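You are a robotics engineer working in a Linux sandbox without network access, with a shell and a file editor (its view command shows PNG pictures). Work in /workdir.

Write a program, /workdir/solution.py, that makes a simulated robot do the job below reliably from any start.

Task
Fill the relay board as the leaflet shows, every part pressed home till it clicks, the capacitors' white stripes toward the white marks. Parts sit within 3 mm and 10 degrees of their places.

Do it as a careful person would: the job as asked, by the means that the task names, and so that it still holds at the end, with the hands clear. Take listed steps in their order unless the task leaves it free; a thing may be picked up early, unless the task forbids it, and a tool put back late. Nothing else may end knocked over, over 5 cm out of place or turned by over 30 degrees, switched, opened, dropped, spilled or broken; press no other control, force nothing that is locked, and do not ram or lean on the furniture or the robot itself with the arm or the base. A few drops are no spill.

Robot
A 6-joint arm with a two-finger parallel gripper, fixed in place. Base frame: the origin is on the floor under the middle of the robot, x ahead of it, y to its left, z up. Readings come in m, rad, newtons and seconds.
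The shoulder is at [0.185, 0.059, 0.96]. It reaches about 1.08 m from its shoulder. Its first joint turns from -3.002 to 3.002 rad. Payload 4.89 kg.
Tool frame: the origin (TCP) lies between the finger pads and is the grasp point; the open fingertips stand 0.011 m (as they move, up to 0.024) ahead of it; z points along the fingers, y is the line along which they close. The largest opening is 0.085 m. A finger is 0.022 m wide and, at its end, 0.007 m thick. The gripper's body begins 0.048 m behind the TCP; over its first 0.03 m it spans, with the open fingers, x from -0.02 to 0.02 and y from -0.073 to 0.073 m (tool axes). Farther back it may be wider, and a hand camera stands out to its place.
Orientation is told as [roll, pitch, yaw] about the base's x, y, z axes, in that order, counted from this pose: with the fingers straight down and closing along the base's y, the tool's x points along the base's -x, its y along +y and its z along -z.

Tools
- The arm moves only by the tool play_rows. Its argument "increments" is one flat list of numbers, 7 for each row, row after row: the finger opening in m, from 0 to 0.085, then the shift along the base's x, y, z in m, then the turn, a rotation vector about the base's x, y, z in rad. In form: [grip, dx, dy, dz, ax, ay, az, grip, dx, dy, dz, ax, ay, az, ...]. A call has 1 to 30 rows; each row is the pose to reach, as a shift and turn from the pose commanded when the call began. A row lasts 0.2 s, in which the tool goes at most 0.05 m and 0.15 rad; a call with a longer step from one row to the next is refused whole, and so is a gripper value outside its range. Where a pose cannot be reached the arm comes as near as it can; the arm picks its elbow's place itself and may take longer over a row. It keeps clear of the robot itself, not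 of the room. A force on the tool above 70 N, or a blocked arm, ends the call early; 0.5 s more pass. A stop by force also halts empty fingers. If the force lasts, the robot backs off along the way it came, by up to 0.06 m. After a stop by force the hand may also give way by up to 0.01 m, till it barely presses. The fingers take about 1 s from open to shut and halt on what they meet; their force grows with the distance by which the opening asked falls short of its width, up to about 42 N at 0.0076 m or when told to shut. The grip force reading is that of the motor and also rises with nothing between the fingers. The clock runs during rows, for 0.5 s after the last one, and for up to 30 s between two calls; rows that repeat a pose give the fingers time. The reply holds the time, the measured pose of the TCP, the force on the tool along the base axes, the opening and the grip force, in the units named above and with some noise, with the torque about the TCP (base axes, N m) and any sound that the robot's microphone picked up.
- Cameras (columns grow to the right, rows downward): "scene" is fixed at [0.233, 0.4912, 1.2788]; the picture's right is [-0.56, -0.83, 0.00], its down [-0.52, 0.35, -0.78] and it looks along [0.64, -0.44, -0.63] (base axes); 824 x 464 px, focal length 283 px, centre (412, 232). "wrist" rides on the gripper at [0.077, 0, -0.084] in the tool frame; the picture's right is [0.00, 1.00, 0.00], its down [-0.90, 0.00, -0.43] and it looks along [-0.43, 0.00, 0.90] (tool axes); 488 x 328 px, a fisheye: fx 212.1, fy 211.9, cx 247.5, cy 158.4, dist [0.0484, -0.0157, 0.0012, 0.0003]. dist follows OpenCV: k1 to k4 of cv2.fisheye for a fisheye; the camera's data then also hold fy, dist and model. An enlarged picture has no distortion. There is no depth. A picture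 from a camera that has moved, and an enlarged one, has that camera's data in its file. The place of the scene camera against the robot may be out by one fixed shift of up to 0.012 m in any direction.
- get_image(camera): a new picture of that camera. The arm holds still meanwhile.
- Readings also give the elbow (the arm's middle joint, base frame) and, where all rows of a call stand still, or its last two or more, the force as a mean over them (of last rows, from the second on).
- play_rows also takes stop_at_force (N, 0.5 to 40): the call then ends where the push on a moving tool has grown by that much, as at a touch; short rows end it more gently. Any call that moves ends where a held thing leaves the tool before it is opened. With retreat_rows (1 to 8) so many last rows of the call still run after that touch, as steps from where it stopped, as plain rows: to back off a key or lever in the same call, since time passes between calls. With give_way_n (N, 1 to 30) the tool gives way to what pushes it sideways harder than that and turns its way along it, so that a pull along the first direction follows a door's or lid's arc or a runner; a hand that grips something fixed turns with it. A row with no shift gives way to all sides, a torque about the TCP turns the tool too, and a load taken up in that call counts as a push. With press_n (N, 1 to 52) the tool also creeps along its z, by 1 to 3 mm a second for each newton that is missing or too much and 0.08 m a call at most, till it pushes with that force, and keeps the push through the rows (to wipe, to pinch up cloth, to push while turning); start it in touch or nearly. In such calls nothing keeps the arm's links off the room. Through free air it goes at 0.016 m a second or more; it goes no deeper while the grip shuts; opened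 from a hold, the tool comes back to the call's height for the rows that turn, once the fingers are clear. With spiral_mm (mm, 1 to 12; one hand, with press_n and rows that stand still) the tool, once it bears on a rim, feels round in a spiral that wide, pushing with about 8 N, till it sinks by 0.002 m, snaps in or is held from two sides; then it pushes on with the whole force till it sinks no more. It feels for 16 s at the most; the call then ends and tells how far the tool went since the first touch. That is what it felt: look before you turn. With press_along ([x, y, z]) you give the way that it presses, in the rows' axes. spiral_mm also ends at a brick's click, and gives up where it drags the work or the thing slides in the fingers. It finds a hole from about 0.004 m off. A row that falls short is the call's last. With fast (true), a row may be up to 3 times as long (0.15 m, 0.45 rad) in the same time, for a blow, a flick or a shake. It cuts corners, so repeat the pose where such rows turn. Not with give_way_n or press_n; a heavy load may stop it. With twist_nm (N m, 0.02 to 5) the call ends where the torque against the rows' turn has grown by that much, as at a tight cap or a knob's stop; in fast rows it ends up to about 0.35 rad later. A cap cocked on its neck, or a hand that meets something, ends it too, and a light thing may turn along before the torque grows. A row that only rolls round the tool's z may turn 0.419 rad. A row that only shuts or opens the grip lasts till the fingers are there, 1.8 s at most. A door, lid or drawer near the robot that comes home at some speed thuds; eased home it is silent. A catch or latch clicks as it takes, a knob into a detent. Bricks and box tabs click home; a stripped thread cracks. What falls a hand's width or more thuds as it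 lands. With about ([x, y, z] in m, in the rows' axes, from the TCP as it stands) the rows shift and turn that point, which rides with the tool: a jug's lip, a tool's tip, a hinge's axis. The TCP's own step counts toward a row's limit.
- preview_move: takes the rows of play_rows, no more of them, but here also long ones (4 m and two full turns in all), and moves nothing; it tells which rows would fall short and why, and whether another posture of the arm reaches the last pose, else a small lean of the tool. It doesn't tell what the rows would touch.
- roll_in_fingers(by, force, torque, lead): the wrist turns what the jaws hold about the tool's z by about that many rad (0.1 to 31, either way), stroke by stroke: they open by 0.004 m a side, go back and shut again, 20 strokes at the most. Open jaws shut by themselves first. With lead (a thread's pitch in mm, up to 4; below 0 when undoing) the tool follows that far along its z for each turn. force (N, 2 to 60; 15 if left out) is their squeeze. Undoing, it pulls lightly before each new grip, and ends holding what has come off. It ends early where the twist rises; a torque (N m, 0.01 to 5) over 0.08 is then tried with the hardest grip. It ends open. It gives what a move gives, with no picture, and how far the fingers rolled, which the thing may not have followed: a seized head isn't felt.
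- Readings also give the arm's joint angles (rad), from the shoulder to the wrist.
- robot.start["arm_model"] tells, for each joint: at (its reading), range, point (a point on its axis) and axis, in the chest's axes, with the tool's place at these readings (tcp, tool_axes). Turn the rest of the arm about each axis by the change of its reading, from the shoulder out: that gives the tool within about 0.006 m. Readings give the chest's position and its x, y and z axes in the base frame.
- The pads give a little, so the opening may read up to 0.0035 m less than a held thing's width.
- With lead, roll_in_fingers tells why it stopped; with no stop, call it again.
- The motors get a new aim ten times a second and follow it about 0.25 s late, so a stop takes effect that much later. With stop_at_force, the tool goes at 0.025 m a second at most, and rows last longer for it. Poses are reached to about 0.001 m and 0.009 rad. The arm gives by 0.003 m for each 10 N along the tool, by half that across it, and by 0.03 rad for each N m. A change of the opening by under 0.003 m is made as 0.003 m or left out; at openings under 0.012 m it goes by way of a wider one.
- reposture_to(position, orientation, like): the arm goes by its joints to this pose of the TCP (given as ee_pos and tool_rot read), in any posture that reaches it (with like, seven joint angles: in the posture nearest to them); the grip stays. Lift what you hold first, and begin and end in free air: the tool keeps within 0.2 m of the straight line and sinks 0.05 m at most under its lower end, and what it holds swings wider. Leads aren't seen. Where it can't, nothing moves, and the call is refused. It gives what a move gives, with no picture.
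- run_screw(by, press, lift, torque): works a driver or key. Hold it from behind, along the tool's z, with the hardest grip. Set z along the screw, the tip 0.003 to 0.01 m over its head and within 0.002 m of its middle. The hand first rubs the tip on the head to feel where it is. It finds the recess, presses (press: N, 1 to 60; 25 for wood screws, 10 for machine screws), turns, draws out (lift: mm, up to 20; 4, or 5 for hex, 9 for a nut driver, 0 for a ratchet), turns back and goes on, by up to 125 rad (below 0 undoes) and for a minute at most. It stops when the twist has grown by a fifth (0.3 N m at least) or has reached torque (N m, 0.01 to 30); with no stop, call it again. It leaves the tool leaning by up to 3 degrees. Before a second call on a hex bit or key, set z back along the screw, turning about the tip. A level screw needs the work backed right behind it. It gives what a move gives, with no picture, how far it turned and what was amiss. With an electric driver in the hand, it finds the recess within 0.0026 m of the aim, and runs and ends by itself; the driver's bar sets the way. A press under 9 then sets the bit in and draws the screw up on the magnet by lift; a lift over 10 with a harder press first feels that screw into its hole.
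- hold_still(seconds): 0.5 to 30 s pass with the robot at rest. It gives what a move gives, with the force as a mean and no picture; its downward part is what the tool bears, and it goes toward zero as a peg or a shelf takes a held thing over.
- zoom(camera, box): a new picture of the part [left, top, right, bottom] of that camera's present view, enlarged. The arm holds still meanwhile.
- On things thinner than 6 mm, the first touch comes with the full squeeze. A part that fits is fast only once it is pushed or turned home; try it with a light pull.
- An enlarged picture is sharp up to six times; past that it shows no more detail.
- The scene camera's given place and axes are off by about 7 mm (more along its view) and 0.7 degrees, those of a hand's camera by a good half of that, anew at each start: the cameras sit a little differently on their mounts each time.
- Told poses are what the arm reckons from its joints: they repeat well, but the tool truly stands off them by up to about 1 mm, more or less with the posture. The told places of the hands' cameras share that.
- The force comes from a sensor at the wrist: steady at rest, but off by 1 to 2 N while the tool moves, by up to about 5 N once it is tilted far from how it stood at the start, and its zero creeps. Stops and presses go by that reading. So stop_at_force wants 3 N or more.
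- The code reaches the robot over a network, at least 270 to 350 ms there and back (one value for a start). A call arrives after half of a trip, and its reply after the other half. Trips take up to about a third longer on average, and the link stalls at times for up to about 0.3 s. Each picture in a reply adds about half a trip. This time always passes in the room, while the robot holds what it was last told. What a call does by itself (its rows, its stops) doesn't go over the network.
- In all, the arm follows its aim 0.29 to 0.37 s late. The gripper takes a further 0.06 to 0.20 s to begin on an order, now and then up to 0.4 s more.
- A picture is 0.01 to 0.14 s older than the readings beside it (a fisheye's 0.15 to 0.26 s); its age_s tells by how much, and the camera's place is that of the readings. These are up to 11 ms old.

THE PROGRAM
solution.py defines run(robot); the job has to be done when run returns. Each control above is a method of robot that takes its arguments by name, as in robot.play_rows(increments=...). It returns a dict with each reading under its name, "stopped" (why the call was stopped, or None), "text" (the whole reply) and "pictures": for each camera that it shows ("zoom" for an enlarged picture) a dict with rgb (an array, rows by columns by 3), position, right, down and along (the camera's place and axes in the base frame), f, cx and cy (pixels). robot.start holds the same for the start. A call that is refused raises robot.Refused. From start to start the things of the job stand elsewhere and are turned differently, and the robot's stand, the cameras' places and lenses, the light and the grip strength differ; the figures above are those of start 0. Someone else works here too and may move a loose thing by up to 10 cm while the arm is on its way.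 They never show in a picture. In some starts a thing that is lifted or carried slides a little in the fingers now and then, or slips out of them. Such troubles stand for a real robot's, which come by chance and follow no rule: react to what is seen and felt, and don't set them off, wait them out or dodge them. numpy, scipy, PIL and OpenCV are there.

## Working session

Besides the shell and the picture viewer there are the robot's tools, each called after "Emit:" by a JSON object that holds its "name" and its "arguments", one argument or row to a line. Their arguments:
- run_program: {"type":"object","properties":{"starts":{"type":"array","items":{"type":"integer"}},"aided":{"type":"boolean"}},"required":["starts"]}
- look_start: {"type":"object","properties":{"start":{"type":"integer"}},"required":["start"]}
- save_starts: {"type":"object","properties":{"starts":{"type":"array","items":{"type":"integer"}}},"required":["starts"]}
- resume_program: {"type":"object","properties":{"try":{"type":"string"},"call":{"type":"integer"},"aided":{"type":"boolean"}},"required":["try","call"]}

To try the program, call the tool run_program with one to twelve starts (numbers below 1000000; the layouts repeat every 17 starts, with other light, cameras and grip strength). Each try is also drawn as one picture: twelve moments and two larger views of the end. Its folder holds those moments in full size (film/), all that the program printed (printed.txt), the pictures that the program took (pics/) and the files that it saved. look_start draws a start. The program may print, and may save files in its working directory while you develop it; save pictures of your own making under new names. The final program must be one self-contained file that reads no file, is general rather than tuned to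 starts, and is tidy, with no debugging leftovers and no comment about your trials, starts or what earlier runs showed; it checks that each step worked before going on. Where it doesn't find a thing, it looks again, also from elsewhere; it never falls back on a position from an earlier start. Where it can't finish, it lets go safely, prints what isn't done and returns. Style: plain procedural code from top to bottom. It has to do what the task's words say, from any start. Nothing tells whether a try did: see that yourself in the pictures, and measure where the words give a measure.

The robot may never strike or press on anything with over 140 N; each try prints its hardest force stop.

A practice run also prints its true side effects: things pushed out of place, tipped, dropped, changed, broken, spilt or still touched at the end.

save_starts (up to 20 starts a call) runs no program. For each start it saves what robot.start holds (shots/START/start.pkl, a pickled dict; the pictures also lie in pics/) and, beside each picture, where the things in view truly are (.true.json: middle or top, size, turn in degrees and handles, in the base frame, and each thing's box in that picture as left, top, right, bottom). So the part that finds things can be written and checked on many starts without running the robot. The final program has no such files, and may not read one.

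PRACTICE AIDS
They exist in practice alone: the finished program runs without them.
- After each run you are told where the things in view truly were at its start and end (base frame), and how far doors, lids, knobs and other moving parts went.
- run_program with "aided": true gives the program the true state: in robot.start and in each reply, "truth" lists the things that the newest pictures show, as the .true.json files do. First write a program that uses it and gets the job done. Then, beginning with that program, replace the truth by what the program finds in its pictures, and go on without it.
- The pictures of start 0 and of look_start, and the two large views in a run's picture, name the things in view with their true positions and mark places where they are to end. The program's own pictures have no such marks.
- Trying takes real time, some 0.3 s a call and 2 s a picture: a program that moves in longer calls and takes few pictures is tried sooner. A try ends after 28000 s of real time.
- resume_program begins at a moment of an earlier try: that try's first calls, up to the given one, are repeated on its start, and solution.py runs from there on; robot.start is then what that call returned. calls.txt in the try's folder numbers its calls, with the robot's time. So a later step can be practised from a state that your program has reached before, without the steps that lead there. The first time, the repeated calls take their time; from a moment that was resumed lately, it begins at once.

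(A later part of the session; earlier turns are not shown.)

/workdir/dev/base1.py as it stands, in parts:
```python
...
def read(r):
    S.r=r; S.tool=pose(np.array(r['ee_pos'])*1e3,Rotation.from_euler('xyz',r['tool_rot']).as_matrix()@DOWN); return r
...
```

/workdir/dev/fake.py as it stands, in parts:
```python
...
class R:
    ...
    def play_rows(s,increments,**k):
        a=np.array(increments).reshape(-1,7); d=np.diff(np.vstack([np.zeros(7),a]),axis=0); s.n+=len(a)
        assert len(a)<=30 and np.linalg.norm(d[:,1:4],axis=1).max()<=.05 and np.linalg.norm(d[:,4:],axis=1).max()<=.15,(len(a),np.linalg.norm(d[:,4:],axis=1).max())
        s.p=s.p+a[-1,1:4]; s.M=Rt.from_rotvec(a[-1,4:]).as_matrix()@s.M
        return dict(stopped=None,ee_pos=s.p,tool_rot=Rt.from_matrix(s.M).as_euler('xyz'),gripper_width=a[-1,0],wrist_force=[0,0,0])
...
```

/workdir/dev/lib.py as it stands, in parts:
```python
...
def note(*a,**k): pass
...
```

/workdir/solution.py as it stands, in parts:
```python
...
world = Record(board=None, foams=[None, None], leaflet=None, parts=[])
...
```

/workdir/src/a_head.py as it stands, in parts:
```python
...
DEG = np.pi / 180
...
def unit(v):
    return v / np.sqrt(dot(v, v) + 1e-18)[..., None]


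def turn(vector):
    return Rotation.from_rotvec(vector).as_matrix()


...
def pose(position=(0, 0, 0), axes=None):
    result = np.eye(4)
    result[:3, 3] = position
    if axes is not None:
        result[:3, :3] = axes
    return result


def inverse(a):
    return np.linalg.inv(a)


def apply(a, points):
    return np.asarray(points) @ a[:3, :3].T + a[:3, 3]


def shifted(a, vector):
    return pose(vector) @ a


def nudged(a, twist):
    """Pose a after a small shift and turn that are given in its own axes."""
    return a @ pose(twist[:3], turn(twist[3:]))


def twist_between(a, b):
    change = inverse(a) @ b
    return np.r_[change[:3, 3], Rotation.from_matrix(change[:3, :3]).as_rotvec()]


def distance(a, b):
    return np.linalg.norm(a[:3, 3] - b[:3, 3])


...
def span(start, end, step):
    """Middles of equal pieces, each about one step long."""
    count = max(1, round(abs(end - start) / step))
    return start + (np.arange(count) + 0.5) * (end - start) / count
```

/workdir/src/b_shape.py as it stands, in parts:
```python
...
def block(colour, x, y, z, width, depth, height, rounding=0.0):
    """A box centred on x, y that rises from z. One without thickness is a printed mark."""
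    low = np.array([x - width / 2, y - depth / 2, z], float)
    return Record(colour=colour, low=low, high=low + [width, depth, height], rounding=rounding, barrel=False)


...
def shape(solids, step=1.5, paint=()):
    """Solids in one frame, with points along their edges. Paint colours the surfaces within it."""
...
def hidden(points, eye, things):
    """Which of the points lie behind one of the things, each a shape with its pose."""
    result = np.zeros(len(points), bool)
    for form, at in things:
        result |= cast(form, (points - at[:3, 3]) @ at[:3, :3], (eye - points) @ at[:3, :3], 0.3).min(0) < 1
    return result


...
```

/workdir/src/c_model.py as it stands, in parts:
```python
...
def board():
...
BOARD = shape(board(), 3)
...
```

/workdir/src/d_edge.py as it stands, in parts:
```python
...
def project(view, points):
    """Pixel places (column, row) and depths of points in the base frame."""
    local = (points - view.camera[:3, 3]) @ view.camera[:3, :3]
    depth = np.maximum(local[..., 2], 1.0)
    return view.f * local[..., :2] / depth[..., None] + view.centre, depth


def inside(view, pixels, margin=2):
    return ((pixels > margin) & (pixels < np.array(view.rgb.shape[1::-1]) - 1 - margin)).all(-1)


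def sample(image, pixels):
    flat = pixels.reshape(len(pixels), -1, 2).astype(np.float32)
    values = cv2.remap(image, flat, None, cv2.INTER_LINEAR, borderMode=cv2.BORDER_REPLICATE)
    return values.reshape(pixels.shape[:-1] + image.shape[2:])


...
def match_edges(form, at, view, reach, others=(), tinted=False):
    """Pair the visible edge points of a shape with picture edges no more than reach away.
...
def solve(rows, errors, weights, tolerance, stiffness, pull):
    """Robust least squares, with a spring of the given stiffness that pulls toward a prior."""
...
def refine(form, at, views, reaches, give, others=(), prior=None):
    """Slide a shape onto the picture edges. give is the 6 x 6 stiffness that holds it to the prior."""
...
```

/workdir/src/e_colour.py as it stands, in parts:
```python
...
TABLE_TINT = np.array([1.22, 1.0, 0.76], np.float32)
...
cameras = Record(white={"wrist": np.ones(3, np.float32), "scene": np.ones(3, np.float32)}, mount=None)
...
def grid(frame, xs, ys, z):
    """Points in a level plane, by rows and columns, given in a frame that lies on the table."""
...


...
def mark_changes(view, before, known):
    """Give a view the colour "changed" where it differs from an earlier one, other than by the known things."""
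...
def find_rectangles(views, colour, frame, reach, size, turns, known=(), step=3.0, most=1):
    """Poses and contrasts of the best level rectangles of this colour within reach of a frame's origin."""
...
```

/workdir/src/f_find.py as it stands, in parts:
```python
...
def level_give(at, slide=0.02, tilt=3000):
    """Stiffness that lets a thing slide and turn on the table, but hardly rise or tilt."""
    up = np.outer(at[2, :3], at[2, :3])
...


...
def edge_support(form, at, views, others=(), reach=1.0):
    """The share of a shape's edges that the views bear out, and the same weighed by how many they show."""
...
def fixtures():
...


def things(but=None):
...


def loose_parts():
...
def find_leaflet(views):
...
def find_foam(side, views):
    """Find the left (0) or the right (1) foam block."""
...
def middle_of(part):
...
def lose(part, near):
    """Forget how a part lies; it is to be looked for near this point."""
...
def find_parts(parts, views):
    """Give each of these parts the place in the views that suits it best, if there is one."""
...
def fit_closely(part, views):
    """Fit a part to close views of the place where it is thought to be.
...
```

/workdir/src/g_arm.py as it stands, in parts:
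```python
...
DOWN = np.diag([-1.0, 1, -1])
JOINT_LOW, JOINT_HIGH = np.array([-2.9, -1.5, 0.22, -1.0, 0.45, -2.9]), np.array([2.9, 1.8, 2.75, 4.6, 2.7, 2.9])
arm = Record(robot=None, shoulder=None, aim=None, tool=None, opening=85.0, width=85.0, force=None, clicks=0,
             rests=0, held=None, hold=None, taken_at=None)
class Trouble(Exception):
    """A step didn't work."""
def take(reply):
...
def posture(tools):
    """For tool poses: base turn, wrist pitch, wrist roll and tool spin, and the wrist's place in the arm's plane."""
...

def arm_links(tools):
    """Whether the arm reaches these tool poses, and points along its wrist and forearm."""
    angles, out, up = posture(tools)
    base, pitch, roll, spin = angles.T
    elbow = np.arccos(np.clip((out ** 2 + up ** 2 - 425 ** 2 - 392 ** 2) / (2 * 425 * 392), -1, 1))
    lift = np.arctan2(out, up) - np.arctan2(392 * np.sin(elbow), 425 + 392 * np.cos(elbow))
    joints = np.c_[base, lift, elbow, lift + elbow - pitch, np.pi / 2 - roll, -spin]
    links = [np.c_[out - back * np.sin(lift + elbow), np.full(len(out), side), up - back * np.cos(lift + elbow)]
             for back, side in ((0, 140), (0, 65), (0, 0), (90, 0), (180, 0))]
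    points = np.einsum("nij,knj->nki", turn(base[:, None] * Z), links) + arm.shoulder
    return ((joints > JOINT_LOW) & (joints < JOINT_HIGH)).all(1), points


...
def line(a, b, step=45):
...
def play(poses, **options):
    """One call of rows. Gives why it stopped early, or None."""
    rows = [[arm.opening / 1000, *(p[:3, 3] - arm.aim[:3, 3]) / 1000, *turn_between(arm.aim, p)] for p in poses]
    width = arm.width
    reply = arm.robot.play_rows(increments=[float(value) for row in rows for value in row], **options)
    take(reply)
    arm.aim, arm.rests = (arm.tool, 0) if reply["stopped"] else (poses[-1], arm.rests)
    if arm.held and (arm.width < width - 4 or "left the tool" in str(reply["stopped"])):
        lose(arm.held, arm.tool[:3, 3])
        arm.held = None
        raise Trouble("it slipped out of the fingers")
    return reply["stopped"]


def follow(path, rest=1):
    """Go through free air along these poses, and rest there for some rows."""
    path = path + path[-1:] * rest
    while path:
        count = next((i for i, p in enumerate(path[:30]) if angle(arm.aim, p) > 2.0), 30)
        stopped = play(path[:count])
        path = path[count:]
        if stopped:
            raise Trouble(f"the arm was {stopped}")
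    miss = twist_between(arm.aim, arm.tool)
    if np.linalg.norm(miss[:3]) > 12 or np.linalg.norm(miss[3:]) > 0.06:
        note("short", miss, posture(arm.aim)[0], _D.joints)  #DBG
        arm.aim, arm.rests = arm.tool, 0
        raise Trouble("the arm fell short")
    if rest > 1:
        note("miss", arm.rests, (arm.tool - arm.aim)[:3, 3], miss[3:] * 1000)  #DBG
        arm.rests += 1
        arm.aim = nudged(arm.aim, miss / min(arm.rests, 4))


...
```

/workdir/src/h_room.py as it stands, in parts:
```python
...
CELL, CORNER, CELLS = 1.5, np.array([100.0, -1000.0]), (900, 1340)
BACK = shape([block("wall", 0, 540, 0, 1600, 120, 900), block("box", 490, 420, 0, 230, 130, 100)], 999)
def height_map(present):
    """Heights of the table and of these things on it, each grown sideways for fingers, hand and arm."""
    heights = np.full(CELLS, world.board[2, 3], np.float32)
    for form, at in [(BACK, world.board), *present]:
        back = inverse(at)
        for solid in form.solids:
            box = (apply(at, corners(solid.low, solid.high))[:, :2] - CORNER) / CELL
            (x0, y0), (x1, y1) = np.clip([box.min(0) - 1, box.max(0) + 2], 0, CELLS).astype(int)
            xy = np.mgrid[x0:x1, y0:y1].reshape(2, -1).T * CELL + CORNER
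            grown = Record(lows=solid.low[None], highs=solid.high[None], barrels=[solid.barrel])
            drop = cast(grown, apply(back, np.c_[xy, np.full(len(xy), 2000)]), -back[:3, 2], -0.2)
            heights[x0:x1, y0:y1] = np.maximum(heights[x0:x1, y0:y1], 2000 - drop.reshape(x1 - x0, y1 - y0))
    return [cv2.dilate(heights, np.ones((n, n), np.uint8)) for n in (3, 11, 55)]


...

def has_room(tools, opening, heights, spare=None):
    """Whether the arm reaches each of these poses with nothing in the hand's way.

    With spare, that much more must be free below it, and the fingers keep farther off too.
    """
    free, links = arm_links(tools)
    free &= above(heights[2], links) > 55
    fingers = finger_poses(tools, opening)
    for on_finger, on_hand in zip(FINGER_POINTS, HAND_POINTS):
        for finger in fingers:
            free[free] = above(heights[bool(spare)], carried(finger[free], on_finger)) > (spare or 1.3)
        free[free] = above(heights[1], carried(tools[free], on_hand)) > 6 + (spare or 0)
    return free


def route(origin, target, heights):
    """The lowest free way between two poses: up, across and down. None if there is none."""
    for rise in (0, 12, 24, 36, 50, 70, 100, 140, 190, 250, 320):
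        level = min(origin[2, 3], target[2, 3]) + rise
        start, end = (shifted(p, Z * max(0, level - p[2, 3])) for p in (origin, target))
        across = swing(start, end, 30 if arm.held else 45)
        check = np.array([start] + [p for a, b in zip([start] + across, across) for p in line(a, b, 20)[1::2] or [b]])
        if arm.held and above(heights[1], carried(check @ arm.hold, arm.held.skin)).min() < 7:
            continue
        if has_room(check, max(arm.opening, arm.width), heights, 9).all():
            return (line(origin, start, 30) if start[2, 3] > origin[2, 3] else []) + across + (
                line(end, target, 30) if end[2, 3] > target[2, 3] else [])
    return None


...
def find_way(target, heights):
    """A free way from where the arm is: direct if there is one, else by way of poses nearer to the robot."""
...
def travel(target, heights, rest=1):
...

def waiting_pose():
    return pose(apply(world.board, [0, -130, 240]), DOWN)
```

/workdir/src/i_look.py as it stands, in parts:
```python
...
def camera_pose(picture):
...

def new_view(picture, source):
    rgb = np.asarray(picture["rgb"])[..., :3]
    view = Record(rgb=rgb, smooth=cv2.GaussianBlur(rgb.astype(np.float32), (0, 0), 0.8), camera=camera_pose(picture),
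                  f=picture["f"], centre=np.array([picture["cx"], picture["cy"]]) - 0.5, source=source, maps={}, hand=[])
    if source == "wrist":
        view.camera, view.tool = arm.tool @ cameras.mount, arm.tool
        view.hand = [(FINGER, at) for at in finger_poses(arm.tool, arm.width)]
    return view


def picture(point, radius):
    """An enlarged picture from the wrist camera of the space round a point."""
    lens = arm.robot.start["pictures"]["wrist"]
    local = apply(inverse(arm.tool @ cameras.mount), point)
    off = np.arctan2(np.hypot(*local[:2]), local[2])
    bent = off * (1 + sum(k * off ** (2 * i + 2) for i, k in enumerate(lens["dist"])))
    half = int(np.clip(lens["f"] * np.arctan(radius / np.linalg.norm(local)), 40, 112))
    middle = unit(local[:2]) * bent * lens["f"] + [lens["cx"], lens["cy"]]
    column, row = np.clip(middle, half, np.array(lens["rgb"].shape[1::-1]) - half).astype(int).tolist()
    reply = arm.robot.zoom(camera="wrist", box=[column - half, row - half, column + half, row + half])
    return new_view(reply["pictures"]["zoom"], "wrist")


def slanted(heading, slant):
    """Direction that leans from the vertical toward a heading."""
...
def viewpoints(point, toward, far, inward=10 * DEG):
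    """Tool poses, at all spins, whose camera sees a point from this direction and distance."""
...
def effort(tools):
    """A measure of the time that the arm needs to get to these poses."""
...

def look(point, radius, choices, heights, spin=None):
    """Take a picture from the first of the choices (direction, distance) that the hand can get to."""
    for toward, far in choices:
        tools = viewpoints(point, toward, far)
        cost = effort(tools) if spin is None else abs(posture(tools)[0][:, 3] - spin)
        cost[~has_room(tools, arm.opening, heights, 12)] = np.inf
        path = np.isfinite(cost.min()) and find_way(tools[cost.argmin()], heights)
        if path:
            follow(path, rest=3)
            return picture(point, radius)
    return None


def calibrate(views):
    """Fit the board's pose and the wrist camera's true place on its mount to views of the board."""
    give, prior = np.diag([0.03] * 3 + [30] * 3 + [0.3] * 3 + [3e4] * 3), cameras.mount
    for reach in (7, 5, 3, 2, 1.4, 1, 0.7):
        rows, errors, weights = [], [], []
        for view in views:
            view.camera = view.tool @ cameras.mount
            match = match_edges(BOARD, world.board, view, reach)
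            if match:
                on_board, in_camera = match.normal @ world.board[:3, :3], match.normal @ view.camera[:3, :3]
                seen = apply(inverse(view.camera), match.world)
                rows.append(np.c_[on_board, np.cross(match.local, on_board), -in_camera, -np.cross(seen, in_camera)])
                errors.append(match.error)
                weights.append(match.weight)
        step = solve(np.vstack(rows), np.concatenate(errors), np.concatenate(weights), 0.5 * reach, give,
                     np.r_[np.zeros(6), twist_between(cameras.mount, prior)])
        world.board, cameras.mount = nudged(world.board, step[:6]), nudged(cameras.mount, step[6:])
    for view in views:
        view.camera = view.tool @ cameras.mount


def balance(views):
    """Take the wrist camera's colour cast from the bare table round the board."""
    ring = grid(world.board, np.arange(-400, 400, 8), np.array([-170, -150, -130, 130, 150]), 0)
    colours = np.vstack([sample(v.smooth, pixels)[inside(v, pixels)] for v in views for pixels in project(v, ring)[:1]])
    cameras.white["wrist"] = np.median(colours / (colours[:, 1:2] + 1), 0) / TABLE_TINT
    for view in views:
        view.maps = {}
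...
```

```bash
cd /workdir; cat dev/t28.py; echo ------; cat dev/t32.py; echo -----; cat dev/t31.py | head -60; echo ----; cat dev/e7.py; cat dev/only.py
```

```text
from lib import *
import collections
D=pickle.load(open('dev/holds14.pkl','rb')); Ls={}
def load():
    for d in D:
        key=f"{d['run'].split('start')[1]}:{d['call']}"
        if d['run'] not in Ls: Ls[d['run']]=loadrun(d['run'])
        setstate(d['state']); v=getview(Ls[d['run']],d['i']); arm.tool=v.tool; arm.width=v.width; arm.hold=d['prior']
        yield key,d,v,arm.held
def tip_error(p,a,b):
    pts=np.array([[0,0,p.form.low[2]]]); e=apply(a,pts)[0]-apply(b,pts)[0]
    return np.hypot(*e[:2]),e[2],np.arccos(np.clip(a[:3,2]@b[:3,2],-1,1))/DEG
def mode(d):
    w=d['leg'].split(); return 'V' if float(w[-3])<25 else 'M2' if w[-2]=='True' else 'M1'
------
exec(open('dev/t28.py').read())
K=[float(a) for a in sys.argv[1:]]
def give(view,slide,spin,sight_k):
    across = np.outer(arm.hold[1, :3], arm.hold[1, :3])
    sight = unit(apply(inverse(arm.tool @ arm.hold), view.camera[:3, 3]) - arm.held.middle)
    return np.block([[slide * np.eye(3) + 2 * across + sight_k * np.outer(sight, sight), 0 * across], [0 * across, 3e4 * (np.eye(3) - across) + spin * across]])
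def fit(view,p):
    prior=arm.tool@arm.hold; pads=(fingertip(arm.width) - 8) * Z
    sup=lambda a: edge_support(p.form,a,[view],reach=0.6)[0]
    f1=refine(p.form,prior,[view],(1,0.6,0.4),give(view,2,4500,5)); s1=sup(f1)
    if s1>0.62: return f1,s1,0
    fits=[]
    for x,z,a in [(0,0,0),(2,2,0),(-2,-2,0),(0,0,5),(0,0,-5),(2,2,5),(-2,-2,-5),(2,2,-5),(-2,-2,5)]:
        at=arm.tool @ pose(pads + x * X+z*Z, turn(Y * a * DEG)) @ pose(-pads) @ arm.hold
        at=refine(p.form,at,[view],(1.9,1.3,0.8,0.5,0.4),give(view,*K[:3]),prior=prior); fits.append((sup(at)-0.004*angle(at,prior)/DEG,at))
    s2,f2=max(fits,key=lambda f:f[0])
    return (f2,s2,1) if s2>s1+K[3] else (f1,s1,0)
rng=np.random.default_rng(0); R=collections.defaultdict(list)
for n,(key,d,v,p) in enumerate(load()):
    if np.linalg.norm(d['d'])>3.4 or 1<d['tilt']<179 or (mode(d)=='M1' and n%2): continue
    true=refine(p.form,v.tool@arm.hold,[v],(1,0.6,0.4),give(v,2,4500,5)); h=arm.hold
    f,s,sl=fit(v,p); R[mode(d),'still'].append((*tip_error(p,f,true),sl))
    pads=(fingertip(arm.width) - 8) * Z; b=rng.uniform(0,6.3); r=rng.uniform(0.5,4)
    arm.hold=pose(pads+r*(np.cos(b)*X+np.sin(b)*Z),turn(Y*rng.uniform(-6,6)*DEG))@pose(-pads)@h
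    f,s,sl=fit(v,p); R[mode(d),'slid'].append((*tip_error(p,f,true),sl))
for k,r in sorted(R.items()):
    r=np.abs(np.array(r)); print(k,len(r),'lat',np.percentile(r[:,0],[50,80,95]),'tilt',np.percentile(r[:,2],[50,80,95]),'loose',r[:,3].mean().round(2))
-----
from lib import *
def stripe_turn(at, views, others):
    """How far a capacitor must be turned about its axis to put its stripe where the views show it, and how sure that is."""
    angles = np.arange(-180, 180, 3) * DEG
    out, scores = np.c_[np.sin(angles), -np.cos(angles), 0 * angles], np.zeros(len(angles))
    offset = (angles - angles[:, None] + np.pi) % (2 * np.pi) - np.pi
    bands = [abs(offset - middle * DEG) < 10 * DEG for middle in (-40, -13, 13, 40)]
    for view in views:
        eye = view.camera[:3, 3]
        for radius, z, normals in [(10.5, 40.2, Z), (11.3, 40.2, Z), (12.5, 12, out), (12.5, 28, out)]:
            points = apply(at, radius * out + z * Z)
            pixels = project(view, points)[0]
            seen = (dot(normals @ at[:3, :3].T, unit(eye - points)) > 0.2) & inside(view, pixels)
            seen &= ~hidden(points, eye, [*view.hand, *others])
            pale = np.log(sample(view.smooth, pixels[None])[0, :, 1] + 8)
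            left, *stripe, right = (np.where(band @ (seen * 1.0) > 2, band @ (seen * pale) / (band @ (seen + 1e-6)), np.nan) for band in bands)
            steps = np.nan_to_num([stripe[0] - left, stripe[1] - right]).clip(-1, 1)
            scores += steps.min(0) + 0.25 * steps.sum(0)
    rival = scores[np.cos(angles - angles[scores.argmax()]) < 0.5].max()
    return angles[scores.argmax()], scores.max() - rival
if __name__=='__main__':
  for run,starts in (('014',(0,1,2,3,5,6,9,16)),('015',(2,5,6,9))):
    for s in starts:
        L=loadrun(f'{run}_start{s}'); out=''; first=False
        for k,e in enumerate(L['log']):
            w=e['txt'].split()
            if w[:2]==['examine','capacitor'] and not L['log'][k+1]['txt'].startswith('examine'):
                setstate(e['state']); p=next(p for p in world.parts if p.at is not None and np.allclose(p.at,e['at'])); V=[getview(L,i) for i in range(e['nviews']-int(w[2]),e['nviews'])]
                a,l=stripe_turn(p.at,V,in_the_way(things(but=p),middle_of(p),35,V)); out+=f' E({a/DEG:.0f},{l:.1f})'; first=True
            if w[0]=='hold' and first:
                setstate(e['state']); p=arm.held
                if p.name!='capacitor': continue
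                v=getview(L,e['nviews']-1); at=v.tool@e['hold']; t=truth_of(L,e['nviews']-1,p,at[:3,3]); first=False
                a,l=stripe_turn(at,[v],[]); out+=f" H({a/DEG:.0f},{l:.1f}) true {(t['yaw']-np.arctan2(at[1,0],at[0,0])/DEG+180)%360-180:.0f} |"
        print(run,s,out)
----
# force profile of the capacitor
def check_hold():
    part = arm.held; view = picture(apply(arm.tool @ arm.hold, part.middle), part.form.radius + 10)
    t = [t for t in _D.truth if 'capac' in t['name']]; at = arm.tool @ arm.hold
    t = min(t, key=lambda t: np.linalg.norm(np.array(t['centre']) * 1e3 - at[:3, 3]))
    note('hold', apply(at, part.form.middle) - np.array(t['centre']) * 1e3, 'yaw', np.arctan2(at[1, 0], at[0, 0]) / DEG, t['yaw'], t['tilt'], 'close', np.arctan2(arm.hold[1, 1], arm.hold[1, 0]) / DEG, at=at)
def set_in(part, leg):
    clicks = arm.clicks
    for offset in ((0, 0), (0, 0.6), (0.6, 0), (-0.6, -0.6)):
        goal, tool = line_up(part, leg, offset)
        move(shifted(tool, 9 * Z), 5, 3)
        for gap in (7, 6, 5, 4, 3, 2, 1, 0, -1, -2, -3, -4, -5, -6):
            play([shifted(tool, gap * Z)] * 4)
            note('step', gap, apply(inverse(goal), (arm.tool @ arm.hold)[:3, 3]), arm.force, arm.clicks - clicks)
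            if arm.clicks > clicks or arm.force[2] > 42: break
        check_hold()
        if arm.clicks > clicks:
            move(shifted(tool, 0 * Z), 4, 0)
            let_go(arm.width + 8); part.at, part.home = goal, True
            return
        move(shifted(tool, (part.depth + 4) * Z), 4, 0)
    raise Trouble("it didn't go in")
def run(robot):
    _D.file = open('log.txt', 'w'); _D.t0 = _tm.time()
    arm.robot = robot = _Robot(robot); take(robot.start)
    arm.aim, arm.shoulder = arm.tool, 1000 * np.array(robot.start["chest position"]) + 60 * X
    world.parts = leaflet_parts(); survey()
    for part in world.parts[10:12]:
        try: fit_part(part)
        except Trouble as t: note('TROUBLE', t); put_back()
    _pk.dump(dict(log=_D.log, views=_D.views, state=_state()), open('log.pkl', 'wb'))
_fit_part = fit_part
def fit_part(part):
    import os
    k = int(''.join(c for c in os.getcwd().split('start')[-1] if c.isdigit()) or 0) if 'start' in os.getcwd() else int(abs(world.board[1, 3]) * 7) 
    i = next(i for i, p in enumerate(world.parts) if p is part)
    if i in ((0, 4, 10, 13, 15), (1, 5, 11, 12, 16), (2, 9, 14, 17))[k % 3]: _fit_part(part)
```

```bash
cd /workdir; export OMP_NUM_THREADS=1 OPENBLAS_NUM_THREADS=1; python3 dev/t31.py; python3 - <<'E'
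import glob,re,collections,numpy as np
R=collections.defaultdict(list)
for f in glob.glob('runs/014_start*/log.txt'):
    for l in open(f):
        w=l.split()
        if w[1]=='LEG': kind=w[-4]; name=w[-5]
        if w[1]=='host': R[kind,name].append([float(w[2])]+[float(x) for x in re.findall(r'-?\d+\.\d+',l)[1:]])
for k,r in R.items():
    r=np.array(r); print(k,len(r),np.percentile(r[:,0],[0,10,50]).round(2),np.abs(r[:,1:]).max(0).round(1))
E
```

```text
014 0  E(-3,2.8) E(0,4.3) H(-6,1.0) true -2 | E(3,2.2) H(-3,1.0) true -0 | E(0,2.0) H(0,0.7) true 3 | E(0,1.9) H(-6,0.6) true -4 | E(0,4.3) H(-6,0.9) true -3 | E(0,5.0) H(-6,1.3) true -2 |
014 1  E(-3,2.6) H(-6,1.4) true -3 | E(-6,2.9) H(-6,1.1) true -2 |
014 2  E(0,0.7) E(0,4.8) H(3,1.6) true -0 | E(0,4.5) H(3,1.7) true 0 | E(0,4.3) H(6,1.9) true 1 | E(0,4.7) H(6,1.2) true 1 |
014 3  E(-3,1.5) E(-54,0.1) E(165,2.9) H(159,2.2) true 158 | E(-6,1.8) E(-9,2.6) H(6,1.0) true 2 |
014 5  E(0,1.1) H(-3,1.0) true -0 | E(3,1.8) H(-3,1.6) true -1 | E(6,0.7) H(-6,1.6) true -2 | E(6,0.8) H(-6,1.5) true -1 |
014 6  E(0,4.9) H(6,2.2) true 1 |
014 9  E(-3,2.8) H(-6,1.2) true -2 | E(-3,2.6) H(-6,1.4) true -1 | E(-3,1.1) H(-9,1.8) true -4 | E(3,7.7) E(-3,8.4) H(-6,3.0) true -1 |
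014 16  E(0,2.8) H(-3,1.1) true 0 | E(0,3.0) E(-3,1.7) H(-3,1.0) true 0 |
015 2  E(0,1.7) E(0,4.6) H(3,1.7) true 1 | E(-177,4.7) H(-171,2.0) true -175 |
015 5  E(0,2.3) H(-6,1.4) true -1 | E(6,0.3) H(-3,1.1) true 1 |
015 6  E(0,4.7) E(-6,2.8) H(-6,0.8) true -4 |
015 9  E(-6,3.1) H(-9,1.9) true -3 | E(3,8.2) E(-6,8.4) H(-6,2.0) true -2 |
('socket', 'relay') 51 [0.47 0.5  0.56] [0.5 0.7 0.6 1.7 1.3 4. ]
('socket', 'fuse') 33 [0.56 0.58 0.65] [0.8 1.  0.6 2.1 2.2 2. ]
('socket', 'sink') 57 [0.51 0.55 0.6 ] [0.5 0.8 0.6 1.  0.2 2.6]
('socket', 'capacitor') 57 [0.48 0.56 0.64] [0.7 1.2 1.1 0.6 0.5 4.2]
('socket', 'cover') 7 [0.56 0.59 0.64] [0.8 0.9 0.8 0.2 0.1 1.2]
('pocket', 'timer') 13 [0.33 0.55 0.67] [1.3 2.  1.1 0.1 0.7 6. ]
('socket', 'timer') 6 [0.57 0.6  0.67] [0.7 0.3 0.4 0.3 0.7 1.9]
('socket', 'knob') 15 [0.5  0.5  0.57] [0.5 0.7 0.4 0.6 0.2 1.8]
('socket', 'plug') 37 [0.43 0.52 0.56] [0.5 0.7 0.9 0.7 1.9 3. ]
```

```bash
cd /workdir; python3 - <<'E'
import re
def sub(f,a,b,n=1):
    s=open(f).read(); assert s.count(a)>=1,(f,a); assert n==0 or s.count(a)==n,(f,a,s.count(a)); open(f,'w').write(s.replace(a,b))
g='src/g_arm.py'
sub(g,"JOINT_LOW, JOINT_HIGH = np.array([-2.9, -1.5, 0.22, -1.0, 0.45, -2.9]), np.array([2.9, 1.8, 2.75, 4.6, 2.7, 2.9])",
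 "JOINT_LOW, JOINT_HIGH = np.array([-2.9, -1.6, 0.15, -1.1, 0.35, -3.0]), np.array([2.9, 1.9, 2.8, 4.7, 2.8, 3.0])")
sub(g,'''def arm_links(tools):
    """Whether the arm reaches these tool poses, and points along its wrist and forearm."""''','''def arm_links(tools, margin):
    """Whether the joints reach these tool poses with a margin, and points along the wrist and forearm."""''')
sub(g,"return ((joints > JOINT_LOW) & (joints < JOINT_HIGH)).all(1), points","return ((joints > JOINT_LOW + margin) & (joints < JOINT_HIGH - margin)).all(1), points")
sub(g,'''    width = arm.width
    reply = arm.robot.play_rows(increments=[float(value) for row in rows for value in row], **options)
    take(reply)
''','''    width = arm.width
    try:
        reply = arm.robot.play_rows(increments=[float(value) for row in rows for value in row], **options)
    except arm.robot.Refused as refusal:
        raise Trouble(f"a move was refused ({refusal})") from refusal
    take(reply)
''')
sub(g,'''        note("miss", arm.rests, (arm.tool - arm.aim)[:3, 3], miss[3:] * 1000)  #DBG
''','')
h='src/h_room.py'
sub(h,"np.full(CELLS, world.board[2, 3], np.float32)","np.full(CELLS, world.table[2, 3], np.float32)")
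sub(h,"[(BACK, world.board), *present]","[(BACK, world.table), *present]")
sub(h,'''def has_room(tools, opening, heights, spare=None):''','''def has_room(tools, opening, heights, spare=0, margin=0.13):''')
sub(h,"arm_links(tools)","arm_links(tools, margin)")
sub(h,"> 6 + (spare or 0)","> 6 + spare")
sub(h,"has_room(check, max(arm.opening, arm.width), heights, 9)","has_room(check, max(arm.opening, arm.width), heights, 9, 0)")
sub(h,'''def waiting_pose():
    return pose(apply(world.board, [0, -130, 240]), DOWN)
''','''def waiting_pose():
    return pose(apply(world.table, [0, -130, 240]), DOWN)


def air(height):
    """A layer over the table that the hand keeps out of while things in it may be unknown."""
    return shape([block("air", 0, 150, 0, 1400, 700, height)], 999), world.table


def clear_heights():
    return height_map([*things(but=arm.held), air(40)])


def withdraw():
    """Take the hand up and back to where it waits; by the joints if the arm finds no straight way."""
    try:
        travel(waiting_pose(), clear_heights())
    except Trouble:
        play(line(arm.aim, shifted(arm.aim, Z * np.clip(waiting_pose()[2, 3] - arm.aim[2, 3], 1, 200)), 20))
        note("reposture")  #DBG
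        try:
            take(arm.robot.reposture_to(position=(waiting_pose()[:3, 3] / 1000).tolist(), orientation=[0, 0, 0],
                                        like=list(arm.robot.start["joint angles"])))
        except arm.robot.Refused as refusal:
            raise Trouble("the arm is stuck") from refusal
        arm.aim, arm.rests = arm.tool, 0
''')
i='src/i_look.py'
s=open(i).read()
s=s[:s.index('def look(point')]+'''def look(point, radius, choices, heights, spin=None):
    """Take a picture from the first of the choices (direction, distance) that the hand can get to."""
    tries = 0
    for toward, far in choices:
        tools = viewpoints(point, toward, far)
        cost = effort(tools) if spin is None else abs(posture(tools)[0][:, 3] - spin)
        cost[~has_room(tools, arm.opening, heights, 12)] = np.inf
        if np.isfinite(cost.min()):
            path, tries = find_way(tools[cost.argmin()], heights), tries + 1
            if path:
                follow(path, rest=3)
                return picture(point, radius)
            if tries == 4:
                break
    return None


def around(heading, slant, far):
    """Directions and distances for a look, starting with the wanted one."""
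    changes = [(turned, lower, back) for turned in (0, 25, -25, 50, -50, 80, -80) for lower in (0, 12, 25, 40)
               for back in (0, 50, 120)]
    changes.sort(key=lambda c: abs(c[0]) + 2.2 * c[1] + 0.7 * c[2])
    return [(slanted(heading + turned * DEG, slant - lower * DEG), far + back) for turned, lower, back in changes]


def scan(heights, turned=0.0):
    """Overlapping pictures of the whole table, taken at a slant so that the lamps don't glare."""
    views, stops = [], [(x, -50) for x in (400, 200, 0, -200, -400)] + [(x, 210) for x in (-400, -220, 0, 220, 400)]
    for number, (x, y) in enumerate(stops):
        heading = np.pi + turned + (35 * DEG if number % 2 else -35 * DEG)
        choices = [(slanted(heading + change * DEG, slant * DEG), far) for far in (430, 500)
                   for slant in (24, 34, 12) for change in (0, 40, -40)]
        views.append(look(apply(world.table, [x, y, 0]), 250, choices, heights))
    return [view for view in views if view]


def scan_again(heights):
    """The pictures of the first scan once more, each marked where something unknown has come to lie."""
    views, known = [], world.first_places + [(p.coarse, p.at) for p in world.parts if p.at is not None]
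    for before in world.scan:
        travel(before.tool, heights, rest=3)
        views.append(picture(before.point, 250))
        mark_changes(views[-1], before, known)
    return views


def calibrate(views):
    """Fit the level board's pose and the wrist camera's true place on its mount to views of the board."""
    give, prior = np.diag([0.03] * 3 + [1e8, 1e8, 30] + [0.3] * 3 + [3e4] * 3), cameras.mount
    for reach in (7, 5, 3, 2, 1.4, 1, 0.7):
        rows, errors, weights = [], [], []
        for view in views:
            view.camera = view.tool @ cameras.mount
            match = match_edges(BOARD, world.board, view, reach)
            if match:
                on_board, in_camera = match.normal @ world.board[:3, :3], match.normal @ view.camera[:3, :3]
                seen = apply(inverse(view.camera), match.world)
                rows.append(np.c_[on_board, np.cross(match.local, on_board), -in_camera, -np.cross(seen, in_camera)])
                errors.append(match.error)
                weights.append(match.weight)
        pull = np.r_[0, 0, 0, np.cross(Z, world.board[2, :3]), twist_between(cameras.mount, prior)]
        step = solve(np.vstack(rows), np.concatenate(errors), np.concatenate(weights), 0.5 * reach, give, pull)
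        world.board, cameras.mount = nudged(world.board, step[:6]), nudged(cameras.mount, step[6:])
    for view in views + world.scan:
        view.camera = view.tool @ cameras.mount


def balance(views):
    """Take the wrist camera's colour cast from the bare table round the board."""
    ring = grid(world.board, np.arange(-400, 400, 8), np.array([-170, -150, -130, 130, 150]), 0)
    colours = np.vstack([sample(v.smooth, pixels)[inside(v, pixels)] for v in views for pixels in project(v, ring)[:1]])
    cameras.white["wrist"] = np.median(colours / (colours[:, 1:2] + 1), 0) / TABLE_TINT
    for view in views:
        view.maps = {}


def find_board():
    """Find the board in the scene camera, scan the table, and calibrate the wrist camera on the board."""
    start, size = arm.robot.start, BOARD.highs[0] * [2, 2, 1]
    cameras.mount = inverse(arm.tool) @ camera_pose(start["pictures"]["wrist"])
    scene, ahead = new_view(start["pictures"]["scene"], "scene"), pose([700, 0, 740], turn(-90 * DEG * Z))
    world.table = find_rectangles([scene], "board", ahead, (350, 250), size, np.arange(-90, 90, 6) * DEG, step=6)[0][0]
    world.scan = scan(height_map([air(270)]))
    world.board = find_rectangles(world.scan, "board", world.table, (120, 120), size, np.arange(-9, 10, 1.5) * DEG)[0][0]
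    calibrate(world.scan)
    balance(world.scan)
    world.table = world.board
    find_leaflet(world.scan)
    heights = height_map([*fixtures(), air(60)])
    stops = ((60, 0, 270, 32, 1.9), (-50, 20, 90, 32, 0.8), (0, 0, 0, 18, 0), (-70, 0, 270, 30, -0.3),
             (50, 0, 210, 32, -1.0), (-60, 0, 150, 32, -1.9))
    close = [look(apply(world.board, [x, y, 25]), 110, around(heading * DEG, slant * DEG, 230), heights, spin)
             for x, y, heading, slant, spin in stops]
    close = [view for view in close if view]
    calibrate(close)
    world.table = world.board
    note("board", edge_support(BOARD, world.board, close)[0], world.board[:3, 3], len(world.scan), len(close))  #DBG
    if edge_support(BOARD, world.board, close)[0] < 0.25:
        raise Trouble("the board wasn't found")


def find_loose_things(views):
    """Find the foam blocks, and the parts whose places aren't known."""
    for side in (0, 1):
        find_foam(side, views)
    for _ in range(2):
        find_parts([part for part in world.parts if part.at is None], views)


def look_again():
    """Scan the table anew, since any loose thing on it may have been moved."""
    views = scan(height_map([*things(), air(60)]))
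    spot = find_rectangles(views, "board", world.board, (120, 120), BOARD.highs[0] * [2, 2, 1], span(-0.6, 0.6, 0.03))[0][0]
    moved = refine(BOARD, spot, views, (7, 5, 3, 2, 1.4), level_give(spot, tilt=1e6))
    if edge_support(BOARD, moved, views, reach=2)[0] > edge_support(BOARD, world.board, views, reach=2)[0] + 0.1:
        shift_board(moved)
    known = [(part, part.at) for part in loose_parts()]
    for part, _ in known:
        lose(part, middle_of(part))
    find_loose_things(views)
    for part, at in known:
        if part.at is None or np.linalg.norm(middle_of(part) - part.last_seen) < 15:
            part.at = at
        else:  #DBG
            note("has moved", part.name, middle_of(part) - part.last_seen)  #DBG


def fresh_sights(part, choices, views):
    """Those of the choices (direction, distance) that show most of a part, and from a new side."""
    middle, points, others = middle_of(part), apply(part.at, part.skin[::7]) + 3 * Z, things(but=part)
    for toward, far in choices:
        if all(toward @ unit(view.camera[:3, 3] - middle) < np.cos(32 * DEG) for view in views):
            if hidden(points, middle + far * toward, others).mean() < 0.5:
                yield toward, far


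def examine(part):
    """Look closely at a part from its ends and sides, and settle how it lies. Gives whether it is there."""
    heights, views, share, place = height_map([*things(), air(45)]), [], 0, middle_of(part)
    for turned in (20, 200, 320, 140):
        axis = part.at[:3, 2 if abs(part.at[2, 2]) < 0.7 else 0]
        choices = around(np.arctan2(axis[1], axis[0]) + turned * DEG, 40 * DEG, 200)
        view = look(middle_of(part), 62, fresh_sights(part, choices, views), heights)
        views += [view] if view else []
        if view and len(views) > 1:
            score, lead, share = fit_closely(part, views)
            note("examine", part.name, len(views), score, lead, share, at=part.at)  #DBG
            if share > 0.5 and score > 0.9 and (lead > 0.08 or not part.pockets) or share < 0.25 and score < 0.25:
                break
    if share < 0.38:
        lose(part, place)
    return part.at is not None


def suspects(part):
    """Poses at which a lost part may lie: first round where it was last seen, then all over the table."""
    heights, everywhere = height_map([*things(), air(60)]), (world.table @ pose([0, 125, 0]), (560, 325))
    if part.last_seen is not None:
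        place = np.r_[part.last_seen[:2], world.table[2, 3]]
        views = [look(place, 190, around(heading * DEG, 25 * DEG, 330), heights) for heading in (100, 180, 260)]
        yield from likely_poses(part, part.colour, [view for view in views if view], pose(place), (150, 150))[:2]
    views = scan_again(heights)
    yield from likely_poses(part, "changed", views, *everywhere)[:3]
    yield from likely_poses(part, part.colour, views, *everywhere)[:2]
    yield from likely_poses(part, part.colour, scan(heights, 25 * DEG), *everywhere)[:3]


def search(part):
    """Examine one likely place after another till the part is found."""
    part.rests, tried = (*part.rests, Z, X, Y, -Z)[:6], []
    for merit, at in suspects(part):
        note("suspect", part.name, merit, apply(inverse(world.table) @ at, part.middle))  #DBG
        if all(distance(at @ pose(part.middle), known) > 15 for known in tried):
            tried.append(at @ pose(part.middle))
            part.at = at
            if examine(part):
                return
    lose(part, None)
    raise Trouble("it is nowhere to be seen")


'''
s=s.replace('''    return new_view(reply["pictures"]["zoom"], "wrist")
''','''    return new_view(reply["pictures"]["zoom"], "wrist", point)
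''').replace('def new_view(picture, source):','def new_view(picture, source, point=None):').replace('''f=picture["f"], centre=np.array([picture["cx"], picture["cy"]]) - 0.5, source=source, maps={}, hand=[])''','''f=picture["f"], centre=np.array([picture["cx"], picture["cy"]]) - 0.5, source=source, point=point,
                  maps={}, hand=[])''')
open(i,'w').write(s)
E
grep -n "find_parts\|colour_spots" src/*.py
```

```text
src/f_find.py:205:def colour_spots(part, views, frame, reach, known, most=1):
src/f_find.py:223:def find_parts(parts, views):
src/f_find.py:229:            spots = colour_spots(part, views, area, (560, 325), known, 5)
src/f_find.py:251:    place = ground_under((colour_spots(part, views, pose(ground), (22, 22), known) or [(ground, 0)])[0][0])
src/i_look.py:158:        find_parts([part for part in world.parts if part.at is None], views)
src/l_main.py:8:        find_parts([part for part in world.parts if part.at is None], views)
```

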